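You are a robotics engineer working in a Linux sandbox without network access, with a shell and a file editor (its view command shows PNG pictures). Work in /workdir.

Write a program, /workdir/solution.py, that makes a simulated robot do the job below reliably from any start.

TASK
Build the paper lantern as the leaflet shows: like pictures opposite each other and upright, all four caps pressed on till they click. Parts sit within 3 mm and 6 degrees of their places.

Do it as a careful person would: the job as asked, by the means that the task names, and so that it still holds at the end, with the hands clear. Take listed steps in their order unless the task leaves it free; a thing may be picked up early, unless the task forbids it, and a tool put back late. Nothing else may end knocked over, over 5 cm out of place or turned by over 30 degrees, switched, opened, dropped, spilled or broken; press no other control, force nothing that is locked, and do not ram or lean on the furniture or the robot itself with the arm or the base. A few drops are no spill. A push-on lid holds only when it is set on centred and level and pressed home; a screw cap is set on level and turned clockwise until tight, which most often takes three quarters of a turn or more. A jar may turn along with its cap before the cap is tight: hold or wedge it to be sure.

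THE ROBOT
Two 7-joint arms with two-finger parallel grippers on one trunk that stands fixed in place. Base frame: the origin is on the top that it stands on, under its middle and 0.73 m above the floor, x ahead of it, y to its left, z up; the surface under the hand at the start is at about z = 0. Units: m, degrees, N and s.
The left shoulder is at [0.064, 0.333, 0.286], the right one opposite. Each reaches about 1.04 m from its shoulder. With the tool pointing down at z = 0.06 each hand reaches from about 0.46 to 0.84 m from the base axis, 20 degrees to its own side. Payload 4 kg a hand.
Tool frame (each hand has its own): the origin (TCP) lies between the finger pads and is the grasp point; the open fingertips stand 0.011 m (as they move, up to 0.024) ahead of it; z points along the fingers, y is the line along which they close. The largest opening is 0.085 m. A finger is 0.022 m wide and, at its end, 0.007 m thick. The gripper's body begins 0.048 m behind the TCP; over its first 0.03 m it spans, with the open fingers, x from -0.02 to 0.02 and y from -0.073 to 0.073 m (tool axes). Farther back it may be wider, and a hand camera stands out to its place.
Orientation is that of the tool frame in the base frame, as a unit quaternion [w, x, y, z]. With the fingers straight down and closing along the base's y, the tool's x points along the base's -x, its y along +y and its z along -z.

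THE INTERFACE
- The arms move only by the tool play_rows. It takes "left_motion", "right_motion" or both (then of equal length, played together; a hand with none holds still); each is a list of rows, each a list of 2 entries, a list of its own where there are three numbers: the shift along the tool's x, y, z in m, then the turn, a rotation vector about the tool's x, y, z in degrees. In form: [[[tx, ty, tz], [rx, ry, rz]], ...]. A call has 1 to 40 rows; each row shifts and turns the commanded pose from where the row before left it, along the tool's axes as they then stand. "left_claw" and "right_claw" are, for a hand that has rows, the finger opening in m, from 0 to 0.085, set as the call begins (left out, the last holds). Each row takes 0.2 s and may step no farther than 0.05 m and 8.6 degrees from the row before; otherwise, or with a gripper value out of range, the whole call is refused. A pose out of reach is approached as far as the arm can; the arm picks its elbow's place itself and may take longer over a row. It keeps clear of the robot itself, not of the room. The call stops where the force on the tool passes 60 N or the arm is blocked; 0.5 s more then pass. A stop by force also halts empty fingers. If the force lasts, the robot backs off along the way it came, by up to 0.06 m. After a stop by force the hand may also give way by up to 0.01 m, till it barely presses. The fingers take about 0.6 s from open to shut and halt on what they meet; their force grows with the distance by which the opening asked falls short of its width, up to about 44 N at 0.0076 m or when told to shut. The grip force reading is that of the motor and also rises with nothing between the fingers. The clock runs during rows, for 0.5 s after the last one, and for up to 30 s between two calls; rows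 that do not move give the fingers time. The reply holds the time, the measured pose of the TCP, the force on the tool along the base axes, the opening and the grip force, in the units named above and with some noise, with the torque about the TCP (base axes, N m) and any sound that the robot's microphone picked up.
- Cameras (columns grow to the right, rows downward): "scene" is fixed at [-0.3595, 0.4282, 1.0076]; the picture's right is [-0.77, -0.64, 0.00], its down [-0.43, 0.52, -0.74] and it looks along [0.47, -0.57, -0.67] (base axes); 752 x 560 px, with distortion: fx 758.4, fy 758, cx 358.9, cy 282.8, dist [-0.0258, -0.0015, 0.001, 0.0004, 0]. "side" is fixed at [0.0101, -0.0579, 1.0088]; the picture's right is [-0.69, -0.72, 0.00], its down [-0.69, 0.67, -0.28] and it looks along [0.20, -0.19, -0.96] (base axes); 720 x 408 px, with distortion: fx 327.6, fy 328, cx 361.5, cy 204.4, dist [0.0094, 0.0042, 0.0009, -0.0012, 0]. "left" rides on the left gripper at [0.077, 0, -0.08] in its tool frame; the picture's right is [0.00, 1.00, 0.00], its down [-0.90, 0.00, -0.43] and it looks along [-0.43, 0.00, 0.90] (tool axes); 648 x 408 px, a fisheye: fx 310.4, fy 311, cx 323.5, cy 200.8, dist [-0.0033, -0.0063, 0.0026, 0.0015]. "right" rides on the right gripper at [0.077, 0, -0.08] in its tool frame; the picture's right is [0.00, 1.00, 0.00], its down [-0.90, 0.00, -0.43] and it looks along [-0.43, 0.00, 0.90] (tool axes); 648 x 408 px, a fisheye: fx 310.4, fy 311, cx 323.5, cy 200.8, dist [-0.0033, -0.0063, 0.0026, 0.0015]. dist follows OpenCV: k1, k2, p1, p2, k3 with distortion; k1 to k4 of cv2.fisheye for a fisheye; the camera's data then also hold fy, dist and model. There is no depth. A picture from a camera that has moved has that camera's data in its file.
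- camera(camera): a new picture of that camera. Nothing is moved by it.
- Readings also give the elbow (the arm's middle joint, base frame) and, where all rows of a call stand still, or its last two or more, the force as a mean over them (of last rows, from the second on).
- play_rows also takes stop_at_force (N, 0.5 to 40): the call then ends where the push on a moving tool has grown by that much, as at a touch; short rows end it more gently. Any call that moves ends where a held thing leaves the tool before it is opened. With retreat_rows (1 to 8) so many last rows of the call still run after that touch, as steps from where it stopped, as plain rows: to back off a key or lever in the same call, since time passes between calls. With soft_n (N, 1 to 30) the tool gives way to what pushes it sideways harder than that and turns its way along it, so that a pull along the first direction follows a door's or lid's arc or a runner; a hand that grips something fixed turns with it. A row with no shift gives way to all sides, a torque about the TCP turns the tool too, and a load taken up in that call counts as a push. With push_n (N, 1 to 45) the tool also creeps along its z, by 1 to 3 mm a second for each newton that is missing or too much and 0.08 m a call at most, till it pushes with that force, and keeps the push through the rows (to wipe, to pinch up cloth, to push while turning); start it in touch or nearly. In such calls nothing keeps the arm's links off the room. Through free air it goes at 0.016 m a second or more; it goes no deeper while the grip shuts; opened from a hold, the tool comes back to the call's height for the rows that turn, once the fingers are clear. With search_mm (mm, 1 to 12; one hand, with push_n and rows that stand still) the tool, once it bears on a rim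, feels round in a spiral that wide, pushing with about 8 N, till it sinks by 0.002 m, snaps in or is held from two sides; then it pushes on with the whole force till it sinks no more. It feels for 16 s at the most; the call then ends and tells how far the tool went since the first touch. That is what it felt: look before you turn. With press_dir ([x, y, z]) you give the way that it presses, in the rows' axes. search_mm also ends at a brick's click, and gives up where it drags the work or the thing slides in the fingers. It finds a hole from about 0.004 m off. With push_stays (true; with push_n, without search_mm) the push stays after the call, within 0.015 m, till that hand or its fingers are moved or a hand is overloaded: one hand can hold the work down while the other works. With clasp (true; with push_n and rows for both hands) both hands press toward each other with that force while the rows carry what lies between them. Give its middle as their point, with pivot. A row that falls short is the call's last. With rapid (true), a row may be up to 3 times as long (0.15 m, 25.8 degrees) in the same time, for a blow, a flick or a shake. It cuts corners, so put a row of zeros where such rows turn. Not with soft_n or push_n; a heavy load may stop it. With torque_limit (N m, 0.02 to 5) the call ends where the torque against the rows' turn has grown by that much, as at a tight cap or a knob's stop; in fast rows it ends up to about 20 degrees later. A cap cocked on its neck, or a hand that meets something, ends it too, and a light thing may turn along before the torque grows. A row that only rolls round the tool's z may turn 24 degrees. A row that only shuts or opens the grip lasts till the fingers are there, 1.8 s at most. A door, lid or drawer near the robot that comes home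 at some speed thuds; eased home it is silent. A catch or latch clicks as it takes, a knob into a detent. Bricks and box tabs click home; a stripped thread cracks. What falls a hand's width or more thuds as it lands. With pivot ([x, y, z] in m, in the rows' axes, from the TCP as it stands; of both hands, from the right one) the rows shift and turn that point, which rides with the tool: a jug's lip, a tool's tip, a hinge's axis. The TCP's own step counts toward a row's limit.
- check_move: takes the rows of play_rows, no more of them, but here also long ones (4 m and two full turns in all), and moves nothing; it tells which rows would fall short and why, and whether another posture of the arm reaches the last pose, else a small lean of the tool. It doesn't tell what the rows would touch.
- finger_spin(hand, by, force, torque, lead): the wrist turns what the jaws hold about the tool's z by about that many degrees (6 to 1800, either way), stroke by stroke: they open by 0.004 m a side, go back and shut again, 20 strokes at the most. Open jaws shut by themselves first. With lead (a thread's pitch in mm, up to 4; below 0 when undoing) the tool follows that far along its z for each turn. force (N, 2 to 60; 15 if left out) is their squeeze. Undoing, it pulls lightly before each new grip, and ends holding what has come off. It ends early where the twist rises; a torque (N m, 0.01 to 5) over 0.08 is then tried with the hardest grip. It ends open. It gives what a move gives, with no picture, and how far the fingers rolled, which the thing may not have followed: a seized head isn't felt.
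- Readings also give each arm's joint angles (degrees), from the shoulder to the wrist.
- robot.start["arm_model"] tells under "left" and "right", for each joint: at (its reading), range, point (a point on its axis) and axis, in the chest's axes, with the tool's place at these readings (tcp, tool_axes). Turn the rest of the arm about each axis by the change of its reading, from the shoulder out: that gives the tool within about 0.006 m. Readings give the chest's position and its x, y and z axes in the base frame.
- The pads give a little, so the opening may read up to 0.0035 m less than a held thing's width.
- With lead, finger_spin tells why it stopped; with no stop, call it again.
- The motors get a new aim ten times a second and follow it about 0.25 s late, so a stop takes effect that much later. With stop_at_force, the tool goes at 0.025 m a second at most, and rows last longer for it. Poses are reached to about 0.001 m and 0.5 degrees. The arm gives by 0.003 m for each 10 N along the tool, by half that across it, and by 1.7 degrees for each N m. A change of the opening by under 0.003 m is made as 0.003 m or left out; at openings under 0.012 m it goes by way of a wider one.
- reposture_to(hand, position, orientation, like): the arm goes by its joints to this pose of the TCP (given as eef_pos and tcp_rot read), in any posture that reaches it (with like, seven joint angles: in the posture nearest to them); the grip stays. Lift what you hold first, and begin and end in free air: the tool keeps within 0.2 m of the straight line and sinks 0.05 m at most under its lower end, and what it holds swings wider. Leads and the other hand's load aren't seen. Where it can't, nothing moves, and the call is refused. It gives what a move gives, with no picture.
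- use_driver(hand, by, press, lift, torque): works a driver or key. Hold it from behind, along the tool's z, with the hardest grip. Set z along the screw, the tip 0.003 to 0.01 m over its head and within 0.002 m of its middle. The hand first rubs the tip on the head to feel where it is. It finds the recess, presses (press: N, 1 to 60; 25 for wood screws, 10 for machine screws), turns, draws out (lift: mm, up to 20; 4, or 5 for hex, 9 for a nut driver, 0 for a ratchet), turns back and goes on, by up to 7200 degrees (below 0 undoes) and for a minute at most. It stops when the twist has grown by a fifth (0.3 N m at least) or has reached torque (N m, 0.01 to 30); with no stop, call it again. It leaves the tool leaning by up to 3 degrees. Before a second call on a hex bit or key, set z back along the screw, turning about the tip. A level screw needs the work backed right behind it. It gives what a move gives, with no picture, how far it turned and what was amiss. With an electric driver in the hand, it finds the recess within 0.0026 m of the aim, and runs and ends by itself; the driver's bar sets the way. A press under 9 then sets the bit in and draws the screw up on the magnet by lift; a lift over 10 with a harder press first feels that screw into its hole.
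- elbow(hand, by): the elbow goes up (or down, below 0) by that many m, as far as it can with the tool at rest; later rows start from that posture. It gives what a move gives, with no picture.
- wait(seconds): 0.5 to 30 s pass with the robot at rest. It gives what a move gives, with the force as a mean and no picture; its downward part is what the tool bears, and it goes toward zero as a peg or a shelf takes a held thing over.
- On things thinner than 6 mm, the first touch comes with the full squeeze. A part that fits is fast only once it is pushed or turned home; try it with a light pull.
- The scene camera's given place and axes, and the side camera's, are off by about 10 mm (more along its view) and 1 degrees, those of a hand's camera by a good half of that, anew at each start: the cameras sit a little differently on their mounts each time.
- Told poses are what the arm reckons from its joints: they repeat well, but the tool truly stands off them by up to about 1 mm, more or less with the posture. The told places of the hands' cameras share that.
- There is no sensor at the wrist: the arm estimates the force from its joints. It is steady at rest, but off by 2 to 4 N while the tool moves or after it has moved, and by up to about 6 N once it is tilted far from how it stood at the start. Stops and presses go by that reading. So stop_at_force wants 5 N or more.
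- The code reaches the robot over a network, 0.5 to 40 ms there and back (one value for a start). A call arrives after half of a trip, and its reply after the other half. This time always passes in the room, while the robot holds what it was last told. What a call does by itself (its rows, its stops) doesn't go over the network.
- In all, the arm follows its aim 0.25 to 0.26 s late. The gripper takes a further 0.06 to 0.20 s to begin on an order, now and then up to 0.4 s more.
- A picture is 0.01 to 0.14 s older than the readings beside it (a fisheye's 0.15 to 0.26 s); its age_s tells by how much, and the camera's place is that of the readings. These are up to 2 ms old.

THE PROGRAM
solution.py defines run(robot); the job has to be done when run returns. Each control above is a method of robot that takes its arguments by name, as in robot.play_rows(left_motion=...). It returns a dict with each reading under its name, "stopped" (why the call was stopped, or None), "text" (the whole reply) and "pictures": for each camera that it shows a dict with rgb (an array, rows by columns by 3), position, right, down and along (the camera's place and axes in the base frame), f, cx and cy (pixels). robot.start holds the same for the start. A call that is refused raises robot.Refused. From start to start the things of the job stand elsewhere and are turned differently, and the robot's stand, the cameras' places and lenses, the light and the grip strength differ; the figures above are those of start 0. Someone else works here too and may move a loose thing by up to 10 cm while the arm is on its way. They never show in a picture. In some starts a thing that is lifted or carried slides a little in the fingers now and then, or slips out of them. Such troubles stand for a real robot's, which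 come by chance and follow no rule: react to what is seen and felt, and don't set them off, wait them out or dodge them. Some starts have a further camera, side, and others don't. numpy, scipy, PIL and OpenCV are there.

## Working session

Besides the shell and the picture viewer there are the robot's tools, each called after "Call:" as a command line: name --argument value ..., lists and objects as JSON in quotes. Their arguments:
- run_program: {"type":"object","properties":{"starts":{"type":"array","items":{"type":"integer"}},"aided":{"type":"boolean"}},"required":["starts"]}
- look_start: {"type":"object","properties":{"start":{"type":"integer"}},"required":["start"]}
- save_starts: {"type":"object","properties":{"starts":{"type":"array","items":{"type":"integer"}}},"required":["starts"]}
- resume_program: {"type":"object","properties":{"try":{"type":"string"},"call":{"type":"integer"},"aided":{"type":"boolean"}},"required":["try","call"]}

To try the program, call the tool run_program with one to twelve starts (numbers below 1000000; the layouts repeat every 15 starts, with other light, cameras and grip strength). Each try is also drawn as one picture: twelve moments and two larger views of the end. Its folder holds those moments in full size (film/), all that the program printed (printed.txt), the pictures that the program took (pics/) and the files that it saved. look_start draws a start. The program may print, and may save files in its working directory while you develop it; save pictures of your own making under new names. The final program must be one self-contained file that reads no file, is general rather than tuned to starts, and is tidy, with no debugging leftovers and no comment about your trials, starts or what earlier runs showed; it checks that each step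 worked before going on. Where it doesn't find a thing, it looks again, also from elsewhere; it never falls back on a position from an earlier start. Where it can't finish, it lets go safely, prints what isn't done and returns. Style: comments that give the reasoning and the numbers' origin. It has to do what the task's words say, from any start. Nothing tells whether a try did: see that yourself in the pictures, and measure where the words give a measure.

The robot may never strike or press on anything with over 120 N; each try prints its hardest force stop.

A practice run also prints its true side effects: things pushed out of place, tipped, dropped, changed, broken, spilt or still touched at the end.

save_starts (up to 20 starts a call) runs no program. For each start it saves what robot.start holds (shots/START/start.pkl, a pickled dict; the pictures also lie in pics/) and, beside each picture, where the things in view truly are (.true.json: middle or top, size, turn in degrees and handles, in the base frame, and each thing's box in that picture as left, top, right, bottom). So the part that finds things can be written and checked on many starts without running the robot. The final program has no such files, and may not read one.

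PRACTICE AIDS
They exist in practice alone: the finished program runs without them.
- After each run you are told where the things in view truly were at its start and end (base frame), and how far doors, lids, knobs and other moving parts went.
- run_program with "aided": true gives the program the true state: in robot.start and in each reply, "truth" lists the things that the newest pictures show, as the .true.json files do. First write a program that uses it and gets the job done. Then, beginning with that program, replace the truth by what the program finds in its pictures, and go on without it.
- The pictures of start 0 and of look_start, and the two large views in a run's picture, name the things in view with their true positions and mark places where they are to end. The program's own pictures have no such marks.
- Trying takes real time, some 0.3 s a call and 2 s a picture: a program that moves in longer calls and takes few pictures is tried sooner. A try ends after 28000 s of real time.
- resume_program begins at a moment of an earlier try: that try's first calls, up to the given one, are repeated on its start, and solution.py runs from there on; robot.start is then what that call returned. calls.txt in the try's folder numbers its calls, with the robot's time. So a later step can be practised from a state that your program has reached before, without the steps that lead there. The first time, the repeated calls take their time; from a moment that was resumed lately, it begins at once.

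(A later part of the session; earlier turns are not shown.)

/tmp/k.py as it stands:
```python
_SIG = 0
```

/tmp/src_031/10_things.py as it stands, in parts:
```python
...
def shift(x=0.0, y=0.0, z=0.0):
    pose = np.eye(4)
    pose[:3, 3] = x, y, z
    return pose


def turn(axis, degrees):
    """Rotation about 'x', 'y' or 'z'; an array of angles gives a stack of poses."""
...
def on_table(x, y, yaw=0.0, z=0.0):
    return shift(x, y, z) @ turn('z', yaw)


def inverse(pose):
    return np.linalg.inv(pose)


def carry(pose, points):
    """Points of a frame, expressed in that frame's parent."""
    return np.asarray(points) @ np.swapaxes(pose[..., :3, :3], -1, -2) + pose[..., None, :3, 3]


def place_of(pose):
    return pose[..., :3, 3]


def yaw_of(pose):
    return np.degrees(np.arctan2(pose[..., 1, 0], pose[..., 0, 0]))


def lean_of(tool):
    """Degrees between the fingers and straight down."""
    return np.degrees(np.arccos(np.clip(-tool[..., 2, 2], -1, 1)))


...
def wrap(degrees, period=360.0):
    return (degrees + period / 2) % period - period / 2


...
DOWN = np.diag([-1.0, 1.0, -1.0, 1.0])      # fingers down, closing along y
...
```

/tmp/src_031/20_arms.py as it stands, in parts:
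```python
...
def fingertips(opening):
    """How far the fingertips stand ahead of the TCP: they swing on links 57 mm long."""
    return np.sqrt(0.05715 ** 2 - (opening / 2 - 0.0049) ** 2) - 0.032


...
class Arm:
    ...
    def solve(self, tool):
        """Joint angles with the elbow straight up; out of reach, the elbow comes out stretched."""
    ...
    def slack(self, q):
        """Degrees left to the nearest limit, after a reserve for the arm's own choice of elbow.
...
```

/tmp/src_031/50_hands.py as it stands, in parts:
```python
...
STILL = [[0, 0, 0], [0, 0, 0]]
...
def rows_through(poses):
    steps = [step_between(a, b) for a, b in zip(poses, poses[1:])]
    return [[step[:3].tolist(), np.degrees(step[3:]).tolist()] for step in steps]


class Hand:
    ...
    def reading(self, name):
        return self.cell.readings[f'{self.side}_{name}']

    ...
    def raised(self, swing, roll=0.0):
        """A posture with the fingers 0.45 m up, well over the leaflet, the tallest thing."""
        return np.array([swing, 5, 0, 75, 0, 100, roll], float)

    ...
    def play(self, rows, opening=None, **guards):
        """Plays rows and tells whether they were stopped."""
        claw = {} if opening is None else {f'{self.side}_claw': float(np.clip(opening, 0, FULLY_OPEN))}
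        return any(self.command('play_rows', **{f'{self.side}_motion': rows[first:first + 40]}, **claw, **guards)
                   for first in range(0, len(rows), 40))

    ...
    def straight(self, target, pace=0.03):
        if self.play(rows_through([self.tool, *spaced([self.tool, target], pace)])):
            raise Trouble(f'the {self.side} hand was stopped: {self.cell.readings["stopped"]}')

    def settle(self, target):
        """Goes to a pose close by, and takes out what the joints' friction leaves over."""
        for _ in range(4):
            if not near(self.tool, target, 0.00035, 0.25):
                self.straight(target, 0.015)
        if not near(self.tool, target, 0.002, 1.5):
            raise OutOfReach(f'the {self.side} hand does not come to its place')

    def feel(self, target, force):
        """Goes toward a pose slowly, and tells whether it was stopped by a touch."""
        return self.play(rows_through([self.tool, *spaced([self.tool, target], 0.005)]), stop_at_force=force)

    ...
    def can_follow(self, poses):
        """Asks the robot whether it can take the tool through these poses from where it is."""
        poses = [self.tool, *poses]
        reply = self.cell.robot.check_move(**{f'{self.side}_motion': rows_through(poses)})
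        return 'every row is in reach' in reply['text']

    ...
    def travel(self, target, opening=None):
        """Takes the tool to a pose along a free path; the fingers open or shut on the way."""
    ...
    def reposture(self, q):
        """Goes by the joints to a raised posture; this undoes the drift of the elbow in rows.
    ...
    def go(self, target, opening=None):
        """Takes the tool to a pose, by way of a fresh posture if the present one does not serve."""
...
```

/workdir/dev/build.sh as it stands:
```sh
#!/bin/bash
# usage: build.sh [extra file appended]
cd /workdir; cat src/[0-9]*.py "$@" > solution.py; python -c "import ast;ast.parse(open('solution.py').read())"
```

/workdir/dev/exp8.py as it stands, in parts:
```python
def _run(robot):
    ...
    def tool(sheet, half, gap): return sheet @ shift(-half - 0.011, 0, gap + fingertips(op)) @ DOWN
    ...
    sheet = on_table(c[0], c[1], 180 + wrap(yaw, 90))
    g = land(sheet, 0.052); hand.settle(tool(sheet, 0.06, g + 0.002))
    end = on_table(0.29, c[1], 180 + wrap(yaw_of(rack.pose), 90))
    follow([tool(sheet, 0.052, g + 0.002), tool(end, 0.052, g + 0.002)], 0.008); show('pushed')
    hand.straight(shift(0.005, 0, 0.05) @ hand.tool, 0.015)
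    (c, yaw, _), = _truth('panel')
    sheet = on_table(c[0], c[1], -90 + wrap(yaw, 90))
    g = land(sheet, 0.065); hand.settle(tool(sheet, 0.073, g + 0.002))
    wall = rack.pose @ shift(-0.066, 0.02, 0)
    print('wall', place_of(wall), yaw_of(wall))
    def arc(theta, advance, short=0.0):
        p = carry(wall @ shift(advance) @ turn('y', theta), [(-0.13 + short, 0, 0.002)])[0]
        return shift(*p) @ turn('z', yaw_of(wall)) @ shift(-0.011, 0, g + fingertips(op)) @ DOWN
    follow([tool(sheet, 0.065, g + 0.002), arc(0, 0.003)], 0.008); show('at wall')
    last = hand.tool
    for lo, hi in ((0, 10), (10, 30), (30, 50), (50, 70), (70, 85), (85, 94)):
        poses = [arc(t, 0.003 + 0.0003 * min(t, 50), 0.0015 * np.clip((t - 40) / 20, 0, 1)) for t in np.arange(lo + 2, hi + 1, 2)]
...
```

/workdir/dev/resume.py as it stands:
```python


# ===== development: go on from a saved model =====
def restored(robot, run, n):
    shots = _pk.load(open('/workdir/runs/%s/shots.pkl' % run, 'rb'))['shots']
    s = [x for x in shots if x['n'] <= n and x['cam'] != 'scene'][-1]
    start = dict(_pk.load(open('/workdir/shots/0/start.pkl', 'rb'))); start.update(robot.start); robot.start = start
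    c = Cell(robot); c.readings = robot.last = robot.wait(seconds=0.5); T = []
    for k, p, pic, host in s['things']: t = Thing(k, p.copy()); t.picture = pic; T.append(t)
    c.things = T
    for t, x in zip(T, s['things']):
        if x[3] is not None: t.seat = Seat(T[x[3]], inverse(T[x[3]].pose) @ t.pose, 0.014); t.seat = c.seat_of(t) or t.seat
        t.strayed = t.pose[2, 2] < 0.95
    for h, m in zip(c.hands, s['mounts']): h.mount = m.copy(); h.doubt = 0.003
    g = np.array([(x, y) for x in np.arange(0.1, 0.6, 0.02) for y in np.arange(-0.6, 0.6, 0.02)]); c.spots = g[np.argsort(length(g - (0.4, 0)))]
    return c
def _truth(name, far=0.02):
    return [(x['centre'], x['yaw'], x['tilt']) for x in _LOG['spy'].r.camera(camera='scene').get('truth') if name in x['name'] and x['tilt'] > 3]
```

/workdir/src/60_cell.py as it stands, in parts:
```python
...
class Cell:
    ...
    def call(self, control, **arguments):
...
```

```bash
cd /workdir && grep -v "^END" runs/040_start0/printed.txt | cut -c1-260; tail -30 runs/040_start0/log.txt | cut -c1-220
```

```text
[0.45, 0.231, 0.003] -179.0 [0.267 0.028 0.   ] 88.73730494228674
touch [0.52  0.233 0.02 ] lean 0 [0.7, 0.4, 5.7] 0.0504 [([0.45, 0.231, 0.003], -179.0, 90), ([0.268, 0.028, 0.014], -92.0, 0)]
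ground -0.0010987149378375236
pushed [0.355 0.23  0.023] lean 0 [0.0, 2.0, 0.3] 0.0504 [([0.29, 0.231, 0.003], 179.0, 90), ([0.268, 0.028, 0.014], -92.0, 0)]
  [20] t=265.1 play_rows stopped in row 4 (right hand): the force on the tool changed [] [0.2916, 0.3142, 0.0205] F [0.9, 0.3, 2.2] 0.0504 0.2
touch [0.292 0.314 0.021] lean 0 [0.9, 0.3, 2.2] 0.0504 [([0.29, 0.231, 0.003], 179.0, 90), ([0.268, 0.028, 0.014], -92.0, 0)]
ground -0.0009987149378375242
wall [ 0.246 -0.037  0.   ] 88.73730494228674
at wall [ 0.241 -0.174  0.023] lean 0 [-0.7, 6.2, -0.3] 0.0501 [([0.362, 0.111, 0.003], -120.0, 90), ([0.351, -0.223, 0.014], -67.0, 0)]
10 [ 0.244 -0.171  0.045] lean 0 [0.7, 2.1, 0.0] 0.0501 [([0.362, 0.111, 0.003], -120.0, 90), ([0.353, -0.224, 0.014], -67.0, 0)]
30 [ 0.245 -0.149  0.087] lean 0 [0.1, 1.7, 1.1] 0.0504 [([0.362, 0.111, 0.003], -120.0, 90), ([0.353, -0.224, 0.014], -67.0, 0)]
50 [ 0.245 -0.112  0.121] lean 0 [1.4, 1.4, 0.2] 0.0504 [([0.362, 0.111, 0.003], -120.0, 90), ([0.353, -0.224, 0.014], -67.0, 0)]
70 [ 0.246 -0.073  0.141] lean 0 [1.9, 1.4, 0.1] 0.0501 [([0.362, 0.111, 0.003], -120.0, 90), ([0.353, -0.224, 0.014], -67.0, 0)]
85 [ 0.247 -0.042  0.147] lean 0 [0.2, 0.3, 0.1] 0.0501 [([0.362, 0.111, 0.003], -120.0, 90), ([0.353, -0.224, 0.014], -67.0, 0)]
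94 [ 0.248 -0.021  0.148] lean 0 [-0.4, 0.2, 0.1] 0.0501 [([0.362, 0.111, 0.003], -120.0, 90), ([0.353, -0.224, 0.014], -67.0, 0)]
free [ 0.247 -0.022  0.178] lean 0 [1.6, 0.3, -0.9] 0.0504 [([0.362, 0.111, 0.003], -120.0, 90), ([0.353, -0.224, 0.014], -67.0, 0)]
end [ 0.247 -0.022  0.178] lean 0 [1.6, 0.3, -0.9] 0.0504 [([0.362, 0.111, 0.003], -120.0, 90), ([0.353, -0.224, 0.014], -67.0, 0)]
real time 45 s, cpu 2 s
                                                                                                                                                                                                                                                                    
3 244.1 r command<travel<go 32 [ -242.8 -1206.    390.1] 0.05 -> [0.5228, 0.2303, 0.0592] lean 0.4 yaw 0.7 F [1.1, 1.4, 1.4] op 0.0501 0.1 q [50, 81, -11, 7, 11, 92, -50] 
4 245.2 r command<straight<settle 2 [-1.7 -2.1 25.7]  -> [0.5214, 0.2329, 0.034] lean 0.5 yaw 1.3 F [2.2, 0.8, 1.5] op 0.0504 0.0 q [49, 79, -11, 16, 11, 85, -51] 
5 245.9 r command<straight<settle 1 [-0.4  0.7  0.5]  -> [0.5215, 0.2315, 0.0338] lean 0.3 yaw 0.7 F [2.2, 0.2, 0.8] op 0.0501 0.1 q [50, 80, -11, 13, 11, 87, -51] 
6 246.6 r command<straight<settle 1 [-0.5 -0.7  0.3]  -> [0.5211, 0.2324, 0.0334] lean 0.2 yaw 1.3 F [3.4, 1.3, 0.7] op 0.0501 0.0 q [50, 80, -11, 13, 11, 87, -51] 
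7 247.3 r command<straight<settle 1 [-0.1  0.2 -0.1]  -> [0.5212, 0.2321, 0.0333] lean 0.4 yaw 1.3 F [3.0, 1.9, 0.8] op 0.0504 0.1 q [49, 79, -11, 16, 11, 85, -51] 
8 248.7 r command<feel<land 4 [-0.3 -0.1 16.8]  -> [0.5199, 0.2329, 0.0204] lean 0.3 yaw 0.6 F [0.7, 0.4, 5.7] op 0.0504 1.4 q [49, 80, -11, 17, 10, 84, -52] 
9 249.4 r command<straight<settle 1 [ 1.1  0.7 -2. ]  -> [0.5203, 0.2327, 0.0204] lean 0.4 yaw 1.1 F [1.3, 2.0, 4.7] op 0.0504 0.0 q [49, 80, -11, 15, 10, 85, -51] 
10 250.1 r command<straight<settle 1 [ 0.7  0.5 -2. ]  -> [0.5227, 0.2317, 0.0209] lean 0.2 yaw 1.1 F [2.4, 1.2, 2.3] op 0.0504 0.2 q [49, 81, -11, 14, 11, 86, -51] 
11 250.8 r command<straight<settle 1 [-1.7 -0.6 -1.5]  -> [0.52, 0.2322, 0.0216] lean 0.3 yaw 0.7 F [2.6, 1.1, 1.2] op 0.0501 0.1 q [50, 80, -11, 15, 11, 85, -52] 
12 251.7 r command<straight<settle 1 [ 1.  -0.  -0.8]  -> [0.521, 0.2316, 0.0226] lean 0.3 yaw 1.0 F [2.5, 1.1, 1.2] op 0.0501 0.1 q [49, 79, -11, 17, 11, 84, -51] 
13 256.6 r command<follow<_run 22 [-168.     2.1    0.2]  -> [0.3547, 0.2295, 0.0227] lean 0.2 yaw -1.1 F [0.0, 2.0, 0.3] op 0.0504 0.0 q [57, 61, -13, 61, 13, 60, -71] 
14 257.9 r command<straight<_run 4 [  4.9   0.  -50. ]  -> [0.359, 0.2302, 0.0728] lean 0.2 yaw -1.1 F [0.5, 1.1, 0.3] op 0.0504 0.0 q [56, 58, -13, 58, 12, 65, -70] 
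16 261.1 r command<travel<go 13 [   2.8 -101.7   11.3] 0.05 -> [0.2914, 0.3143, 0.0609] lean 0.3 yaw 88.9 F [1.6, 1.6, 0.8] op 0.0501 0.1 q [62, 68, -29, 40, 28, 76, 8] 
17 262.0 r command<straight<settle 2 [ 0.7 -0.  27.4]  -> [0.2917, 0.3155, 0.034] lean 0.1 yaw 88.9 F [0.3, 0.5, -0.1] op 0.0501 0.1 q [62, 70, -29, 41, 28, 74, 8] 
18 262.7 r command<straight<settle 1 [-0.5 -0.2  0.5]  -> [0.2916, 0.3153, 0.0337] lean 0.1 yaw 88.9 F [0.2, 0.5, -0.3] op 0.0501 0.1 q [62, 70, -29, 41, 28, 74, 8] 
19 263.4 r command<straight<settle 1 [-0.3 -0.1  0.2]  -> [0.2915, 0.3152, 0.0337] lean 0.1 yaw 89.2 F [0.7, 0.9, -0.2] op 0.0504 0.1 q [62, 70, -29, 42, 28, 73, 8] 
20 265.1 r command<feel<land 4 [-0.2 -0.  17.2]  -> [0.2916, 0.3142, 0.0205] lean 0.2 yaw 89.4 F [0.9, 0.3, 2.2] op 0.0504 0.2 q [62, 71, -29, 42, 28, 72, 8] stopped in row 4 (right hand): the force on the tool changed b
21 265.9 r command<straight<settle 1 [ 0.8 -0.1 -2. ]  -> [0.291, 0.3153, 0.0228] lean 0.1 yaw 88.9 F [1.3, 0.5, 1.5] op 0.0504 0.0 q [62, 71, -28, 42, 28, 72, 7] 
22 266.6 r command<straight<settle 1 [-0.3  0.5  0.3]  -> [0.2913, 0.3146, 0.0224] lean 0.1 yaw 88.9 F [1.2, 0.8, 1.3] op 0.0501 0.0 q [62, 71, -28, 42, 28, 72, 7] 
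23 267.3 r command<straight<settle 1 [ 0.4  0.2 -0.1]  -> [0.2923, 0.3152, 0.0226] lean 0.4 yaw 88.9 F [1.1, 1.3, 1.6] op 0.0501 0.0 q [62, 71, -29, 40, 28, 73, 8] 
24 268.0 r command<straight<settle 1 [-0.2 -0.8  0.1]  -> [0.2909, 0.3154, 0.0228] lean 0.1 yaw 89.4 F [1.9, 1.4, 1.4] op 0.0504 0.1 q [62, 71, -28, 42, 28, 72, 8] 
25 276.5 r command<follow<_run 40 [-136.  -226.7    0.3]  -> [0.2596, -0.0001, 0.0226] lean 0.2 yaw -156.5 F [-1.0, 4.9, 0.1] op 0.0501 0.2 q [25, 51, -50, 117, 60, 43, 89] 
26 281.4 r command<follow<_run 22 [144.4 -81.5  -0. ]  -> [0.2409, -0.1745, 0.0226] lean 0.3 yaw -91.1 F [-0.7, 6.2, -0.3] op 0.0501 0.0 q [1, 48, -58, 144, 83, 39, 141] 
27 283.0 r command<_run<run 5 [ -4.4  -2.  -22.5]  -> [0.2443, -0.1706, 0.0453] lean 0.2 yaw -91.5 F [0.7, 2.1, 0.0] op 0.0501 0.0 q [-2, 44, -62, 142, 73, 40, 149] 
28 285.5 r command<_run<run 10 [-22.1   0.  -42.2]  -> [0.2446, -0.1487, 0.0869] lean 0.1 yaw -91.5 F [0.1, 1.7, 1.1] op 0.0504 0.0 q [-5, 40, -72, 136, 58, 46, 159] 
29 288.1 r command<_run<run 10 [-36.    0.  -33.6]  -> [0.2453, -0.1124, 0.1207] lean 0.2 yaw -91.4 F [1.4, 1.4, 0.2] op 0.0504 0.0 q [-3, 39, -77, 129, 50, 53, 162] 
30 290.6 r command<_run<run 10 [-39.5   0.  -21.1]  -> [0.246, -0.0729, 0.1413] lean 0.2 yaw -91.5 F [1.9, 1.4, 0.1] op 0.0501 0.0 q [2, 40, -77, 122, 47, 58, 163] 
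31 292.6 r command<_run<run 7 [-30.6   0.   -6.6]  -> [0.2468, -0.0423, 0.1472] lean 0.2 yaw -91.5 F [0.2, 0.3, 0.1] op 0.0501 0.1 q [8, 41, -75, 118, 47, 60, 162] 
32 293.9 r command<_run<run 4 [-20.2   0.   -0.2]  -> [0.2477, -0.0215, 0.148] lean 0.2 yaw -91.4 F [-0.4, 0.2, 0.1] op 0.0501 0.1 q [11, 42, -74, 114, 47, 62, 162] 
33 295.8 r command<straight<_run 7 [  0.1  -0.  -30. ]  -> [0.2474, -0.0224, 0.1781] lean 0.1 yaw -91.5 F [1.6, 0.3, -0.9] op 0.0504 0.0 q [9, 40, -78, 112, 43, 66, 164] 
```

```bash
cd /workdir && sed -i "s/wall = rack.pose @ shift(-0.066, 0.02, 0)/wall = rack.pose @ turn('z', 180) @ shift(-0.066, 0.02, 0)/" dev/exp8.py && dev/build.sh dev/trace.py dev/resume.py dev/exp8.py
```

```text
(no output)
```

Call:
resume_program --try "034_start0" --call 147 --aided true

```text
start 0: the program ran to its end; ended at 287 s after 49 calls; force stops 0; side effects: none; picture: runs/041_start0/film.png
truly, at the start (base frame, m): lantern base middle [0.272, -0.188, 0.013], turned -66.0 degrees; battery candle middle [0.03, -0.193, 0.036], turned 2.0 degrees; grooved post middle [0.342, -0.397, 0.095], turned -106.0 degrees; grooved post middle [0.329, -0.445, 0.095], turned -16.0 degrees; grooved post middle [0.315, -0.493, 0.095], turned -106.0 degrees; grooved post middle [0.301, -0.541, 0.095], turned 164.0 degrees; toadstool panel middle [0.201, 0.03, 0.071], turned -92.0 degrees; fir panel middle [0.246, 0.029, 0.071], turned -92.0 degrees; toadstool panel middle [0.336, 0.026, 0.071], turned -92.0 degrees; fir panel middle [0.291, 0.027, 0.071], turned -92.0 degrees; crown frame middle [0.061, -0.575, 0.006], turned -9.0 degrees; post cap middle [0.059, -0.069, 0.011], turned -114.0 degrees; post cap middle [0.028, -0.255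, 0.011], turned 112.0 degrees; post cap middle [0.17, -0.352, 0.011], turned 143.0 degrees; post cap middle [0.141, -0.434, 0.011], turned -18.0 degrees; panel rack middle [0.266, 0.028, 0.014], turned -92.0 degrees
truly, at the end (base frame, m): lantern base middle [0.272, -0.188, 0.013], turned -66.0 degrees; battery candle middle [0.03, -0.193, 0.036], turned 2.0 degrees; grooved post middle [0.342, -0.397, 0.095], turned -106.0 degrees; grooved post middle [0.329, -0.445, 0.095], turned -16.0 degrees; grooved post middle [0.315, -0.493, 0.095], turned -106.0 degrees; grooved post middle [0.301, -0.541, 0.095], turned 164.0 degrees; toadstool panel middle [0.204, 0.023, 0.071], turned -92.0 degrees; fir panel middle [0.248, 0.02, 0.071], turned -92.0 degrees; toadstool panel middle [0.337, 0.02, 0.071], turned -92.0 degrees; fir panel middle [0.29, 0.152, 0.003], turned 178.0 degrees; crown frame middle [0.061, -0.575, 0.006], turned -9.0 degrees; post cap middle [0.059, -0.069, 0.011], turned -114.0 degrees; post cap middle [0.028, -0.255, 0.011], turned 112.0 degrees; post cap middle [0.17, -0.352, 0.011], turned 143.0 degrees; panel rack middle [0.267, 0.021, 0.014], turned -92.0 degrees
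```

```bash
cd /workdir && grep -v "^END" runs/041_start0/printed.txt | cut -c1-260
```

```text
[0.45, 0.231, 0.003] -179.0 [0.267 0.028 0.   ] 88.73730494228674
touch [0.521 0.233 0.02 ] lean 0 [1.0, 1.1, 6.2] 0.0504 [([0.45, 0.231, 0.003], -179.0, 90), ([0.268, 0.028, 0.014], -92.0, 0)]
ground -0.0012987149378375258
pushed [0.354 0.229 0.023] lean 0 [0.0, 2.2, 0.2] 0.0501 [([0.29, 0.232, 0.003], 179.0, 90), ([0.268, 0.028, 0.014], -92.0, 0)]
touch [0.292 0.316 0.02 ] lean 0 [0.9, -0.9, 6.1] 0.0504 [([0.29, 0.232, 0.003], 179.0, 90), ([0.268, 0.028, 0.014], -92.0, 0)]
ground -0.0010987149378375236
wall [0.289 0.094 0.   ] -91.26269505771327
at wall [0.292 0.231 0.023] lean 0 [0.0, 3.6, 0.8] 0.0504 [([0.29, 0.156, 0.003], 178.0, 90), ([0.267, 0.026, 0.014], -92.0, 0)]
10 [0.292 0.227 0.045] lean 0 [0.1, 1.4, 0.6] 0.0501 [([0.29, 0.153, 0.012], 178.0, 81), ([0.267, 0.023, 0.014], -92.0, 0)]
30 [0.291 0.204 0.086] lean 0 [1.4, -0.1, -1.3] 0.0504 [([0.29, 0.152, 0.003], 178.0, 90), ([0.267, 0.021, 0.014], -92.0, 0)]
50 [0.29  0.168 0.121] lean 0 [0.2, 0.2, -1.0] 0.0504 [([0.29, 0.152, 0.003], 178.0, 90), ([0.267, 0.021, 0.014], -92.0, 0)]
70 [0.29  0.129 0.141] lean 0 [0.5, 1.5, -1.2] 0.0501 [([0.29, 0.152, 0.003], 178.0, 90), ([0.267, 0.021, 0.014], -92.0, 0)]
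85 [0.288 0.098 0.148] lean 0 [0.7, 1.3, -0.4] 0.0504 [([0.29, 0.152, 0.003], 178.0, 90), ([0.267, 0.021, 0.014], -92.0, 0)]
94 [0.289 0.078 0.148] lean 0 [0.3, 2.5, 0.7] 0.0501 [([0.29, 0.152, 0.003], 178.0, 90), ([0.267, 0.021, 0.014], -92.0, 0)]
free [0.289 0.078 0.179] lean 0 [0.0, 1.0, 0.3] 0.0504 [([0.29, 0.152, 0.003], 178.0, 90), ([0.267, 0.021, 0.014], -92.0, 0)]
end [0.289 0.078 0.179] lean 0 [0.0, 1.0, 0.3] 0.0504 [([0.29, 0.152, 0.003], 178.0, 90), ([0.267, 0.021, 0.014], -92.0, 0)]
real time 39 s, cpu 1 s
                                                                                                                                                                                                                                                                    
```

```bash
cd /workdir && cat > dev/exp9.py <<'E'


def _run(robot):
    cell = restored(robot, '034_start0', 147); hand = cell.hands[1]
    cell.things = []
    def truth():
        T = robot.r.camera(camera='scene').get('truth')
        return [(x['centre'], x['yaw'], x['tilt']) for x in T if ('panel' in x['name'] and (x['centre'][1] > 0.04 or 'rack' in x['name']))]
    def show(what): print(what, place_of(hand.tool), 'lean %.0f' % lean_of(hand.tool), hand.reading('contact_force'), hand.reading('opening'), truth())
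    g = -0.0011
    for op, gap, rate, first, step, stop in _VARIANTS:
        (c, yaw, tilt), (rc, ryaw, _) = truth()
        if tilt < 80: break
        print('variant', op, gap, rate, first, step)
        wall = on_table(c[0], c[1], -90 + wrap(yaw, 90)) @ shift(0.065)
        def arc(theta, advance, short=0.0):
            p = carry(wall @ shift(advance) @ turn('y', theta), [(-0.13 + short, 0, gap)])[0]
            if op: return shift(*p) @ turn('z', yaw_of(wall)) @ shift(-0.011, 0, g + fingertips(op)) @ DOWN
            return shift(*p) @ turn('z', yaw_of(wall)) @ shift(-0.0065, 0, g + fingertips(op)) @ turn('z', 90) @ DOWN
        hand.straight(shift(z=0.2 - hand.tool[2, 3]) @ hand.tool); hand.play([STILL] * 3, op)
        hand.straight(shift(z=0.15) @ arc(0, -0.008))
        hand.straight(shift(z=0.02) @ arc(0, -0.008)); hand.settle(arc(0, -0.008))
        poses = [arc(0, a) for a in np.arange(-0.004, 0.0021, 0.002)]
        poses += [arc(t, 0.002 + first * min(t / 4, 1) + rate * min(t, 55), 0.002 * np.clip((t - 40) / 20, 0, 1)) for t in np.arange(step, stop + 0.1, step)]
        hand.play(rows_through([hand.tool, *poses])); show('arc')
        hand.straight(shift(z=0.03) @ hand.tool, 0.005); robot.wait(seconds=1); show('end')
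E
echo "_VARIANTS = [(0.05, 0.001, 0.0003, 0.003, 3, 94), (0, 0.001, 0.0003, 0.003, 3, 94), (0.05, 0.0005, 0.0005, 0.003, 3, 94)]" > /tmp/k.py
dev/build.sh dev/trace.py dev/resume.py dev/exp9.py /tmp/k.py; tail -3 runs/041_start0/calls.txt | cut -c1-200
```

```text
194 287.4 s wait
195 287.4 s camera
196 287.4 s camera
```

Call:
resume_program --try "041_start0" --call 194 --aided true

```text
start 0: the program ran to its end; ended at 350 s after 44 calls; force stops 0; side effects: none; picture: runs/042_start0/film.png
truly, at the start (base frame, m): lantern base middle [0.272, -0.188, 0.013], turned -66.0 degrees; battery candle middle [0.03, -0.193, 0.036], turned 2.0 degrees; grooved post middle [0.342, -0.397, 0.095], turned -106.0 degrees; grooved post middle [0.329, -0.445, 0.095], turned -16.0 degrees; grooved post middle [0.315, -0.493, 0.095], turned -106.0 degrees; grooved post middle [0.301, -0.541, 0.095], turned 164.0 degrees; toadstool panel middle [0.201, 0.03, 0.071], turned -92.0 degrees; fir panel middle [0.246, 0.029, 0.071], turned -92.0 degrees; toadstool panel middle [0.336, 0.026, 0.071], turned -92.0 degrees; fir panel middle [0.291, 0.027, 0.071], turned -92.0 degrees; crown frame middle [0.061, -0.575, 0.006], turned -9.0 degrees; post cap middle [0.059, -0.069, 0.011], turned -114.0 degrees; post cap middle [0.028, -0.255, 0.011], turned 112.0 degrees; post cap middle [0.17, -0.352, 0.011], turned 143.0 degrees; post cap middle [0.141, -0.434, 0.011], turned -18.0 degrees; panel rack middle [0.266, 0.028, 0.014], turned -92.0 degrees
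truly, at the end (base frame, m): lantern base middle [0.272, -0.188, 0.013], turned -66.0 degrees; battery candle middle [0.03, -0.193, 0.036], turned 2.0 degrees; grooved post middle [0.342, -0.397, 0.095], turned -106.0 degrees; grooved post middle [0.329, -0.445, 0.095], turned -16.0 degrees; grooved post middle [0.315, -0.493, 0.095], turned -106.0 degrees; grooved post middle [0.301, -0.541, 0.095], turned 164.0 degrees; toadstool panel middle [0.202, -0.006, 0.071], turned -92.0 degrees; fir panel middle [0.246, -0.008, 0.071], turned -92.0 degrees; toadstool panel middle [0.336, -0.01, 0.071], turned -92.0 degrees; fir panel middle [0.289, 0.122, 0.003], turned 178.0 degrees; crown frame middle [0.061, -0.575, 0.006], turned -9.0 degrees; post cap middle [0.059, -0.069, 0.011], turned -114.0 degrees; post cap middle [0.028, -0.255, 0.011], turned 112.0 degrees; post cap middle [0.17, -0.352, 0.011], turned 143.0 degrees; panel rack middle [0.266, -0.009, 0.014], turned -92.0 degrees; paper lantern leaflet middle [0.526, -0.309, 0.133], turned -96.0 degrees
```

```bash
cd /workdir && grep -v "^END" runs/042_start0/printed.txt | cut -c1-260
```

```text
variant 0.05 0.001 0.0003 0.003 3
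arc [0.287 0.07  0.149] lean 0 [0.9, 0.7, 1.0] 0.0504 [([0.289, 0.144, 0.003], 178.0, 90), ([0.266, 0.014, 0.014], -92.0, 0)]
end [0.287 0.07  0.179] lean 0 [1.1, 1.8, 1.3] 0.0504 [([0.289, 0.144, 0.003], 178.0, 90), ([0.266, 0.014, 0.014], -92.0, 0)]
variant 0 0.001 0.0003 0.003 3
arc [0.286 0.056 0.152] lean 0 [1.0, 1.0, 0.1] 0.0 [([0.289, 0.137, 0.003], 178.0, 90), ([0.266, 0.006, 0.014], -92.0, 0)]
end [0.287 0.056 0.182] lean 0 [0.7, 0.5, 2.2] 0.0 [([0.289, 0.137, 0.003], 178.0, 90), ([0.266, 0.006, 0.014], -92.0, 0)]
variant 0.05 0.0005 0.0005 0.003 3
arc [0.288 0.043 0.148] lean 0 [1.5, 1.1, 0.7] 0.0504 [([0.289, 0.122, 0.003], 178.0, 90), ([0.266, -0.009, 0.014], -92.0, 0)]
end [0.288 0.043 0.178] lean 0 [1.9, -0.4, 1.6] 0.0504 [([0.289, 0.122, 0.003], 178.0, 90), ([0.266, -0.009, 0.014], -92.0, 0)]
real time 59 s, cpu 1 s
                                                                                                                                                                                                                                                                    
```

```bash
cd /workdir && cat > dev/exp9.py <<'E'


def _run(robot):
    cell = restored(robot, '034_start0', 147); hand = cell.hands[1]
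    cell.things = []
    def truth():
        T = robot.r.camera(camera='scene').get('truth')
        return [(x['centre'], x['yaw'], x['tilt']) for x in T if ('panel' in x['name'] and (x['centre'][1] > 0.04 or 'rack' in x['name']))]
    def show(what): print(what, np.round(place_of(hand.tool) * 1000, 1), 'lean %.1f' % lean_of(hand.tool), hand.reading('contact_force'), hand.reading('opening'), truth())
    g = -0.0011
    for mode, op, lean, gap in _VARIANTS:
        (c, yaw, tilt), (rc, ryaw, _) = truth()
        print('variant', mode, op, lean, gap)
        wall = on_table(c[0], c[1], -90 + wrap(yaw, 90)) @ shift(0.065)
        def arc(theta, advance, short=0.0):
            p = carry(wall @ shift(advance) @ turn('y', theta), [(-0.13 + short, 0, gap)])[0]
            at = shift(*p) @ shift(z=g) @ turn('z', yaw_of(wall)) @ turn('y', -lean)
            if mode == 'side': return at @ shift(-0.011, 0, fingertips(op)) @ DOWN
            if mode == 'pad': return at @ shift(op / 2, 0, fingertips(op)) @ turn('z', 90) @ DOWN
            return at @ shift(-0.0065, 0, fingertips(op)) @ turn('z', 90) @ DOWN
        hand.straight(shift(z=0.1 - hand.tool[2, 3]) @ hand.tool); hand.play([STILL] * 3, op)
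        hand.straight(shift(z=0.05) @ arc(0, -0.008))
        hand.straight(shift(z=0.02) @ arc(0, -0.008)); hand.settle(arc(0, -0.008)); last = hand.tool
        for t, a in [(0, -0.003), (0, 0), (0, 0.002)] + [(t, 0.002 + 0.0005 * t) for t in (1, 2, 3, 5, 7, 10, 13, 17)]:
            hand.play(rows_through([last, arc(t, a)]) + [STILL] * 2); last = arc(t, a); show('%d want z %.1f' % (t, 2.7 + 65 * np.sin(np.radians(t))))
        hand.straight(shift(0, 0.01, 0.03) @ hand.tool, 0.005)
E
echo "_VARIANTS = [('side', 0.05, 0, 0.001), ('pad', 0.08, 22, 0.003), ('back', 0, 8, 0.0025)]" > /tmp/k.py
dev/build.sh dev/trace.py dev/resume.py dev/exp9.py /tmp/k.py
```

```text
(no output)
```

Call:
resume_program --try "041_start0" --call 194 --aided true

```text
start 0: the program crashed; ended at 311 s after 35 calls; force stops 0; side effects: none; picture: runs/043_start0/film.png
truly, at the start (base frame, m): lantern base middle [0.272, -0.188, 0.013], turned -66.0 degrees; battery candle middle [0.03, -0.193, 0.036], turned 2.0 degrees; grooved post middle [0.342, -0.397, 0.095], turned -106.0 degrees; grooved post middle [0.329, -0.445, 0.095], turned -16.0 degrees; grooved post middle [0.315, -0.493, 0.095], turned -106.0 degrees; grooved post middle [0.301, -0.541, 0.095], turned 164.0 degrees; toadstool panel middle [0.201, 0.03, 0.071], turned -92.0 degrees; fir panel middle [0.246, 0.029, 0.071], turned -92.0 degrees; toadstool panel middle [0.336, 0.026, 0.071], turned -92.0 degrees; fir panel middle [0.291, 0.027, 0.071], turned -92.0 degrees; crown frame middle [0.061, -0.575, 0.006], turned -9.0 degrees; post cap middle [0.059, -0.069, 0.011], turned -114.0 degrees; post cap middle [0.028, -0.255, 0.011], turned 112.0 degrees; post cap middle [0.17, -0.352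, 0.011], turned 143.0 degrees; post cap middle [0.141, -0.434, 0.011], turned -18.0 degrees; panel rack middle [0.266, 0.028, 0.014], turned -92.0 degrees
truly, at the end (base frame, m): lantern base middle [0.272, -0.188, 0.013], turned -66.0 degrees; battery candle middle [0.03, -0.193, 0.036], turned 2.0 degrees; grooved post middle [0.342, -0.397, 0.095], turned -106.0 degrees; grooved post middle [0.329, -0.445, 0.095], turned -16.0 degrees; grooved post middle [0.315, -0.493, 0.095], turned -106.0 degrees; grooved post middle [0.301, -0.541, 0.095], turned 164.0 degrees; toadstool panel middle [0.204, 0.022, 0.071], turned -92.0 degrees; fir panel middle [0.251, 0.059, 0.088], turned -88.0 degrees; toadstool panel middle [0.339, 0.022, 0.081], turned -91.0 degrees; fir panel middle [0.29, 0.149, 0.003], turned 178.0 degrees; crown frame middle [0.061, -0.575, 0.006], turned -9.0 degrees; post cap middle [0.059, -0.069, 0.011], turned -114.0 degrees; post cap middle [0.028, -0.255, 0.011], turned 112.0 degrees; post cap middle [0.17, -0.352, 0.011], turned 143.0 degrees; panel rack middle [0.267, 0.019, 0.014], turned -92.0 degrees
                                                                                                                                                                                                                                                                                                                                                                                                                                                                                                                                                                                                                                                                                                                                                                                                                                                                                                                                                                                                                                                                                                                                                                                                                                                                                         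                                                                                                                                                                                                                                                                                                                                                                                                                                                                                                                                                                                                                                                                                                                                                                      
Traceback (most recent call last):
  File "solution.py", line 2394, in run
    try: _run(_LOG['spy'])
         ~~~~^^^^^^^^^^^^^
  File "solution.py", line 2429, in _run
    (c, yaw, tilt), (rc, ryaw, _) = truth()
    ^^^^^^^^^^^^^^^^^^^^^^^^^^^^^
ValueError: too many values to unpack (expected 2)
```

```bash
cd /workdir && grep -v "^END" runs/043_start0/printed.txt | cut -c1-260
```

```text
variant side 0.05 0 0.001
0 want z 2.7 [293.1 230.6  21.5] lean 0.4 [0.9, 0.6, 0.3] 0.0501 [([0.251, 0.061, 0.088], -88.0, 44), ([0.339, 0.053, 0.088], -91.0, 37), ([0.29, 0.152, 0.003], 178.0, 90), ([0.267, 0.021, 0.014], -92.0, 0)]
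0 want z 2.7 [292.9 228.1  21.4] lean 0.4 [0.8, 0.7, -0.7] 0.0504 [([0.251, 0.061, 0.088], -88.0, 44), ([0.339, 0.053, 0.088], -91.0, 37), ([0.29, 0.152, 0.003], 178.0, 90), ([0.267, 0.021, 0.014], -92.0, 0)]
0 want z 2.7 [293.3 225.9  21.5] lean 0.3 [-0.1, 1.9, -0.4] 0.0501 [([0.251, 0.06, 0.088], -88.0, 44), ([0.29, 0.15, 0.003], 178.0, 90), ([0.267, 0.02, 0.014], -92.0, 0)]
1 want z 3.8 [292.6 225.2  23.4] lean 0.3 [0.9, 1.9, 0.2] 0.0504 [([0.251, 0.059, 0.088], -88.0, 44), ([0.29, 0.15, 0.004], 178.0, 89), ([0.267, 0.019, 0.014], -92.0, 0)]
2 want z 5.0 [292.8 224.6  25.3] lean 0.4 [0.6, 1.0, 0.2] 0.0501 [([0.251, 0.059, 0.088], -88.0, 44), ([0.29, 0.149, 0.005], 178.0, 88), ([0.267, 0.019, 0.014], -92.0, 0)]
3 want z 6.1 [292.8 224.7  28.1] lean 0.4 [0.7, 0.9, 0.5] 0.0504 [([0.251, 0.059, 0.088], -88.0, 44), ([0.29, 0.149, 0.003], 178.0, 90), ([0.267, 0.019, 0.014], -92.0, 0)]
5 want z 8.4 [292.9 222.8  32.7] lean 0.4 [0.5, 0.3, 1.1] 0.0504 [([0.251, 0.059, 0.088], -88.0, 44), ([0.29, 0.149, 0.003], 178.0, 90), ([0.267, 0.019, 0.014], -92.0, 0)]
7 want z 10.6 [292.5 220.8  36.9] lean 0.4 [1.0, 0.8, 0.6] 0.0504 [([0.251, 0.059, 0.088], -88.0, 44), ([0.29, 0.149, 0.003], 178.0, 90), ([0.267, 0.019, 0.014], -92.0, 0)]
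10 want z 14.0 [292.8 218.8  43.2] lean 0.4 [0.6, 1.7, 0.9] 0.0504 [([0.251, 0.059, 0.088], -88.0, 44), ([0.29, 0.149, 0.003], 178.0, 90), ([0.267, 0.019, 0.014], -92.0, 0)]
13 want z 17.3 [292.5 215.9  50.6] lean 0.4 [0.7, 1.7, 0.2] 0.0504 [([0.251, 0.059, 0.088], -88.0, 44), ([0.29, 0.149, 0.003], 178.0, 90), ([0.267, 0.019, 0.014], -92.0, 0)]
17 want z 21.7 [292.5 211.6  59.1] lean 0.4 [0.6, -0.1, -0.7] 0.0501 [([0.251, 0.059, 0.088], -88.0, 44), ([0.29, 0.149, 0.003], 178.0, 90), ([0.267, 0.019, 0.014], -92.0, 0)]
real time 24 s, cpu 1 s
                                                                                                                                                                                                                                                                    
Traceback (most recent call last):
  File "solution.py", line 2394, in run
    try: _run(_LOG['spy'])
         ~~~~^^^^^^^^^^^^^
  File "solution.py", line 2429, in _run
    (c, yaw, tilt), (rc, ryaw, _) = truth()
    ^^^^^^^^^^^^^^^^^^^^^^^^^^^^^
ValueError: too many values to unpack (expected 2)
```

```bash
cd /workdir && cat > dev/exp10.py <<'E'


TIP = np.array([(x, y, fingertips(0)) for x in (-0.011, 0.011) for y in (-0.0065, 0.0065)])
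def at_edge(tilt, roll):
    turned = turn('x', tilt) @ turn('y', -10) @ turn('z', roll) @ DOWN
    corners = carry(turned, TIP)
    low = corners[corners[:, 2] < corners[:, 2].min() + 0.003]
    return shift(-corners[:, 0].max(), -low[:, 1].mean(), -corners[:, 2].min()) @ turned

def _run(robot):
    cell = restored(robot, '034_start0', 147); lifter, stop = cell.hands
    cell.things = [t for t in cell.things if t.kind != 'panel' or t.host]
    def truth():
        T = robot.r.camera(camera='scene').get('truth')
        return [(x['centre'], x['yaw'], x['tilt']) for x in T if ('panel' in x['name'] and x['centre'][1] > 0.08)]
    def show(what): print(what, *[(np.round(place_of(h.tool) * 1000, 1), h.reading('contact_force')) for h in cell.hands], truth())
    (c, yaw, _), = truth()
    sheet = on_table(c[0], c[1], -90 + wrap(yaw, 90)) @ shift(0.065)
    def pick(hand, frame, tilt):
        poses = [frame @ at_edge(tilt, r) for r in (90, 270)]
        return max(poses, key=lambda p: hand.arm.slack(hand.arm.solve(p)))
    S = pick(stop, sheet @ turn('z', 180) @ shift(-0.005), _TILT[0]); L = pick(lifter, sheet @ shift(-0.135), _TILT[1])
    lifter.go(shift(0, 0.1, 0.15) @ L, 0)
    stop.reposture(stop.raised(40, stop.arm.solve(S)[6]))
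    stop.travel(shift(z=0.04) @ S, 0); stop.settle(shift(z=0.012) @ S); stop.feel(shift(z=-0.008) @ S, 7); show('stop down')
    print(lifter.can_follow([shift(z=0.04) @ L, L]))
    lifter.straight(shift(z=0.04) @ L); lifter.settle(shift(z=0.012) @ L); lifter.feel(shift(z=-0.008) @ L, 7); show('lifter down')
    lifter.play([STILL] * 3); show('rest')
    ground = lifter.tool[2, 3] - L[2, 3] + 0.0003 * lifter.reading('contact_force')[2]; print('ground', ground)
    L = shift(z=ground + 0.0008) @ L; lifter.settle(L); show('raised')
    ahead = sheet[:3, 0]
    lifter.feel(shift(*0.025 * ahead) @ L, 8); lifter.play([STILL] * 3); show('touched')
    went = (place_of(lifter.tool) - place_of(L)) @ ahead; print('went', went)
    L = shift(*went * ahead) @ L
    pivot = shift(z=ground) @ sheet @ shift(went - 0.005)
    tip = pivot @ shift(-0.13, 0, 0.003)
    def arc(t, press=_PRESS):
        return pivot @ shift(0.003 * np.sin(np.radians(t))) @ turn('y', t) @ shift(-0.13 + press, 0, 0.003) @ turn('y', -t - 25 * np.sin(np.pi * (t / 90) ** 1.5)) @ inverse(tip) @ L
    last = lifter.tool
    for ts in ([0], [3, 6, 9], range(12, 31, 3), range(33, 49, 3), range(51, 67, 3)):
        poses = [arc(t) for t in ts]
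        print(lifter.play(rows_through([last, *poses]) + [STILL] * 2)); last = poses[-1]; show(ts[-1])
    poses = [arc(t) for t in np.linspace(66, 90, 13)[1:]]
    away = [shift(*(0.1 * ahead + (0, 0, 0.05)) * s) @ stop.tool for s in np.linspace(0, 1, 13)]
    r = cell.call('play_rows', left_motion=rows_through([last, *poses]), right_motion=rows_through(away)); print(r['stopped']); show(90)
    lifter.straight(shift(z=0.03) @ lifter.tool, 0.004); show('free'); robot.wait(seconds=1); show('end')
E
echo "_TILT, _PRESS = (0, 0), 0.003" > /tmp/k.py
dev/build.sh dev/trace.py dev/resume.py dev/exp10.py /tmp/k.py
```

```text
(no output)
```

Call:
resume_program --try "034_start0" --call 147 --aided true

```text
start 0: the program ran to its end; ended at 283 s after 49 calls; force stops 0; side effects: none; picture: runs/044_start0/film.png
truly, at the start (base frame, m): lantern base middle [0.272, -0.188, 0.013], turned -66.0 degrees; battery candle middle [0.03, -0.193, 0.036], turned 2.0 degrees; grooved post middle [0.342, -0.397, 0.095], turned -106.0 degrees; grooved post middle [0.329, -0.445, 0.095], turned -16.0 degrees; grooved post middle [0.315, -0.493, 0.095], turned -106.0 degrees; grooved post middle [0.301, -0.541, 0.095], turned 164.0 degrees; toadstool panel middle [0.201, 0.03, 0.071], turned -92.0 degrees; fir panel middle [0.246, 0.029, 0.071], turned -92.0 degrees; toadstool panel middle [0.336, 0.026, 0.071], turned -92.0 degrees; fir panel middle [0.291, 0.027, 0.071], turned -92.0 degrees; crown frame middle [0.061, -0.575, 0.006], turned -9.0 degrees; post cap middle [0.059, -0.069, 0.011], turned -114.0 degrees; post cap middle [0.028, -0.255, 0.011], turned 112.0 degrees; post cap middle [0.17, -0.352, 0.011], turned 143.0 degrees; post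 cap middle [0.141, -0.434, 0.011], turned -18.0 degrees; panel rack middle [0.266, 0.028, 0.014], turned -92.0 degrees
truly, at the end (base frame, m): lantern base middle [0.272, -0.188, 0.013], turned -66.0 degrees; battery candle middle [0.03, -0.193, 0.036], turned 2.0 degrees; grooved post middle [0.342, -0.397, 0.095], turned -106.0 degrees; grooved post middle [0.329, -0.445, 0.095], turned -16.0 degrees; grooved post middle [0.315, -0.493, 0.095], turned -106.0 degrees; grooved post middle [0.301, -0.541, 0.095], turned 164.0 degrees; toadstool panel middle [0.202, 0.031, 0.071], turned -92.0 degrees; fir panel middle [0.247, 0.029, 0.071], turned -92.0 degrees; toadstool panel middle [0.337, 0.025, 0.071], turned -92.0 degrees; fir panel middle [0.451, 0.224, 0.003], turned -179.0 degrees; crown frame middle [0.061, -0.575, 0.006], turned -9.0 degrees; post cap middle [0.059, -0.069, 0.011], turned -114.0 degrees; post cap middle [0.028, -0.255, 0.011], turned 112.0 degrees; post cap middle [0.17, -0.352, 0.011], turned 143.0 degrees; post cap middle [0.141, -0.434, 0.011], turned -18.0 degrees; panel rack middle [0.268, 0.028, 0.014], turned -92.0 degrees
```

```bash
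cd /workdir && grep -v "^END" runs/044_start0/printed.txt | cut -c1-260
```

```text
  [12] t=254.2 play_rows stopped in row 5 (right hand): the force on the tool changed [] [0.4515, 0.1504, 0.0239] F [2.0, -0.4, 0.9] 0.0 35.0
stop down (array([448.1, 412.6, 174.4]), [0.8, 1.5, 1.6]) (array([451.5, 150.4,  23.9]), [2.0, -0.4, 0.9]) [([0.45, 0.231, 0.003], -179.0, 90)]
True
  [19] t=260.4 play_rows stopped in row 4 (left hand): the force on the tool changed  [] [0.4488, 0.3118, 0.0244] F [1.0, -0.7, 0.4] 0.0 35.7
lifter down (array([448.8, 311.8,  24.4]), [1.0, -0.7, 0.4]) (array([451.6, 150.4,  23.9]), [2.1, -0.3, 0.4]) [([0.45, 0.231, 0.003], -179.0, 90)]
rest (array([448.7, 311.8,  24.4]), [1.0, -0.8, -0.2]) (array([451.6, 150.4,  23.9]), [2.1, -0.3, 0.4]) [([0.45, 0.231, 0.003], -179.0, 90)]
ground -0.001349376612303477
raised (array([448.4, 311.5,  24.7]), [1.3, -1.0, -0.7]) (array([451.6, 150.5,  23.9]), [2.1, -0.2, 0.3]) [([0.45, 0.231, 0.003], -179.0, 90)]
  [25] t=266.1 play_rows stopped in row 5 (left hand): the force on the tool changed  [] [0.4492, 0.2975, 0.0246] F [0.3, 0.7, -0.9] 0.0 35.4
touched (array([448.5, 297.3,  24.6]), [1.7, 0.7, -1.2]) (array([451.8, 147.1,  24.1]), [1.8, -2.9, 0.9]) [([0.45, 0.222, 0.003], -179.0, 90)]
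went 0.014415877227706816
False
0 (array([448.7, 295.1,  25.7]), [1.7, 1.7, 0.2]) (array([452.3, 145.9,  23.8]), [2.1, -4.5, 1.3]) [([0.451, 0.221, 0.003], -179.0, 89)]
False
9 (array([448.7, 294.2,  44.9]), [2.2, 3.5, -1.0]) (array([452.4, 145.7,  23.8]), [2.1, -4.6, 1.3]) [([0.451, 0.22, 0.013], -179.0, 81)]
False
30 (array([449.6, 283.2,  87.2]), [-1.4, 6.5, 4.2]) (array([452.5, 145. ,  23.9]), [2.3, -5.2, 1.3]) [([0.451, 0.212, 0.036], -179.0, 60)]
False
48 (array([448.9, 256. , 112.5]), [0.0, -1.7, 1.0]) (array([452. , 147.5,  23.9]), [1.4, 0.4, 0.6]) [([0.451, 0.224, 0.003], -179.0, 90)]
False
66 (array([449.5, 221.3, 133.5]), [2.4, -0.4, 0.1]) (array([452. , 147.5,  23.9]), [1.4, 0.6, 0.6]) [([0.451, 0.224, 0.003], -179.0, 90)]
None
90 (array([450.4, 161. , 150.3]), [1.4, 0.0, 0.8]) (array([453.6,  46.4,  74.5]), [1.3, 1.3, 0.7]) [([0.451, 0.224, 0.003], -179.0, 90)]
free (array([450.3, 161.6, 180. ]), [-0.3, 0.2, -1.1]) (array([453.8,  46.6,  74.3]), [1.4, 1.5, 0.7]) [([0.451, 0.224, 0.003], -179.0, 90)]
end (array([450.3, 161.6, 180. ]), [-0.3, 0.2, -1.1]) (array([453.8,  46.6,  74.3]), [1.4, 1.5, 0.7]) [([0.451, 0.224, 0.003], -179.0, 90)]
real time 38 s, cpu 1 s
                                                                                                                                                                                                                                                                    
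```

```bash
cd /workdir && sed -i "s/for ts in (\[0\], \[3, 6, 9\], range(12, 31, 3), range(33, 49, 3), range(51, 67, 3)):/for ts in ([0], [3, 6, 9], range(12, 22, 3), *[[t] for t in range(24, 67, 3)]):/; s/-t - 25 \* np.sin/-t - _LEAN * np.sin/; s/print(lifter.play(rows_through(\[last, \*poses\]) + \[STILL\] \* 2));/lifter.play(rows_through([last, *poses]) + [STILL] * 2);/" dev/exp10.py
sed -i "s/show(ts\[-1\])/show((ts[-1], np.round(carry(inverse(pivot @ turn('y', ts[-1])) @ lifter.tool @ inverse(L), [place_of(tip)])[0] * 1000, 1), lifter.reading('opening'), lifter.reading('grasp_force')))/" dev/exp10.py
echo "_TILT, _PRESS, _LEAN = (0, 0), 0.003, 25" > /tmp/k.py
dev/build.sh dev/trace.py dev/resume.py dev/exp10.py /tmp/k.py
```

```text
(no output)
```

Call:
resume_program --try "034_start0" --call 147 --aided true

```text
start 0: the program ran to its end; ended at 293 s after 72 calls; force stops 0; side effects: none; picture: runs/045_start0/film.png
truly, at the start (base frame, m): lantern base middle [0.272, -0.188, 0.013], turned -66.0 degrees; battery candle middle [0.03, -0.193, 0.036], turned 2.0 degrees; grooved post middle [0.342, -0.397, 0.095], turned -106.0 degrees; grooved post middle [0.329, -0.445, 0.095], turned -16.0 degrees; grooved post middle [0.315, -0.493, 0.095], turned -106.0 degrees; grooved post middle [0.301, -0.541, 0.095], turned 164.0 degrees; toadstool panel middle [0.201, 0.03, 0.071], turned -92.0 degrees; fir panel middle [0.246, 0.029, 0.071], turned -92.0 degrees; toadstool panel middle [0.336, 0.026, 0.071], turned -92.0 degrees; fir panel middle [0.291, 0.027, 0.071], turned -92.0 degrees; crown frame middle [0.061, -0.575, 0.006], turned -9.0 degrees; post cap middle [0.059, -0.069, 0.011], turned -114.0 degrees; post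 cap middle [0.028, -0.255, 0.011], turned 112.0 degrees; post cap middle [0.17, -0.352, 0.011], turned 143.0 degrees; post cap middle [0.141, -0.434, 0.011], turned -18.0 degrees; panel rack middle [0.266, 0.028, 0.014], turned -92.0 degrees
truly, at the end (base frame, m): lantern base middle [0.272, -0.188, 0.013], turned -66.0 degrees; battery candle middle [0.03, -0.193, 0.036], turned 2.0 degrees; grooved post middle [0.342, -0.397, 0.095], turned -106.0 degrees; grooved post middle [0.329, -0.445, 0.095], turned -16.0 degrees; grooved post middle [0.315, -0.493, 0.095], turned -106.0 degrees; grooved post middle [0.301, -0.541, 0.095], turned 164.0 degrees; toadstool panel middle [0.202, 0.031, 0.071], turned -92.0 degrees; fir panel middle [0.247, 0.029, 0.071], turned -92.0 degrees; toadstool panel middle [0.337, 0.025, 0.071], turned -92.0 degrees; fir panel middle [0.452, 0.224, 0.003], turned -179.0 degrees; crown frame middle [0.061, -0.575, 0.006], turned -9.0 degrees; post cap middle [0.059, -0.069, 0.011], turned -114.0 degrees; post cap middle [0.028, -0.255, 0.011], turned 112.0 degrees; post cap middle [0.17, -0.352, 0.011], turned 143.0 degrees; post cap middle [0.141, -0.434, 0.011], turned -18.0 degrees; panel rack middle [0.268, 0.028, 0.014], turned -92.0 degrees
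```

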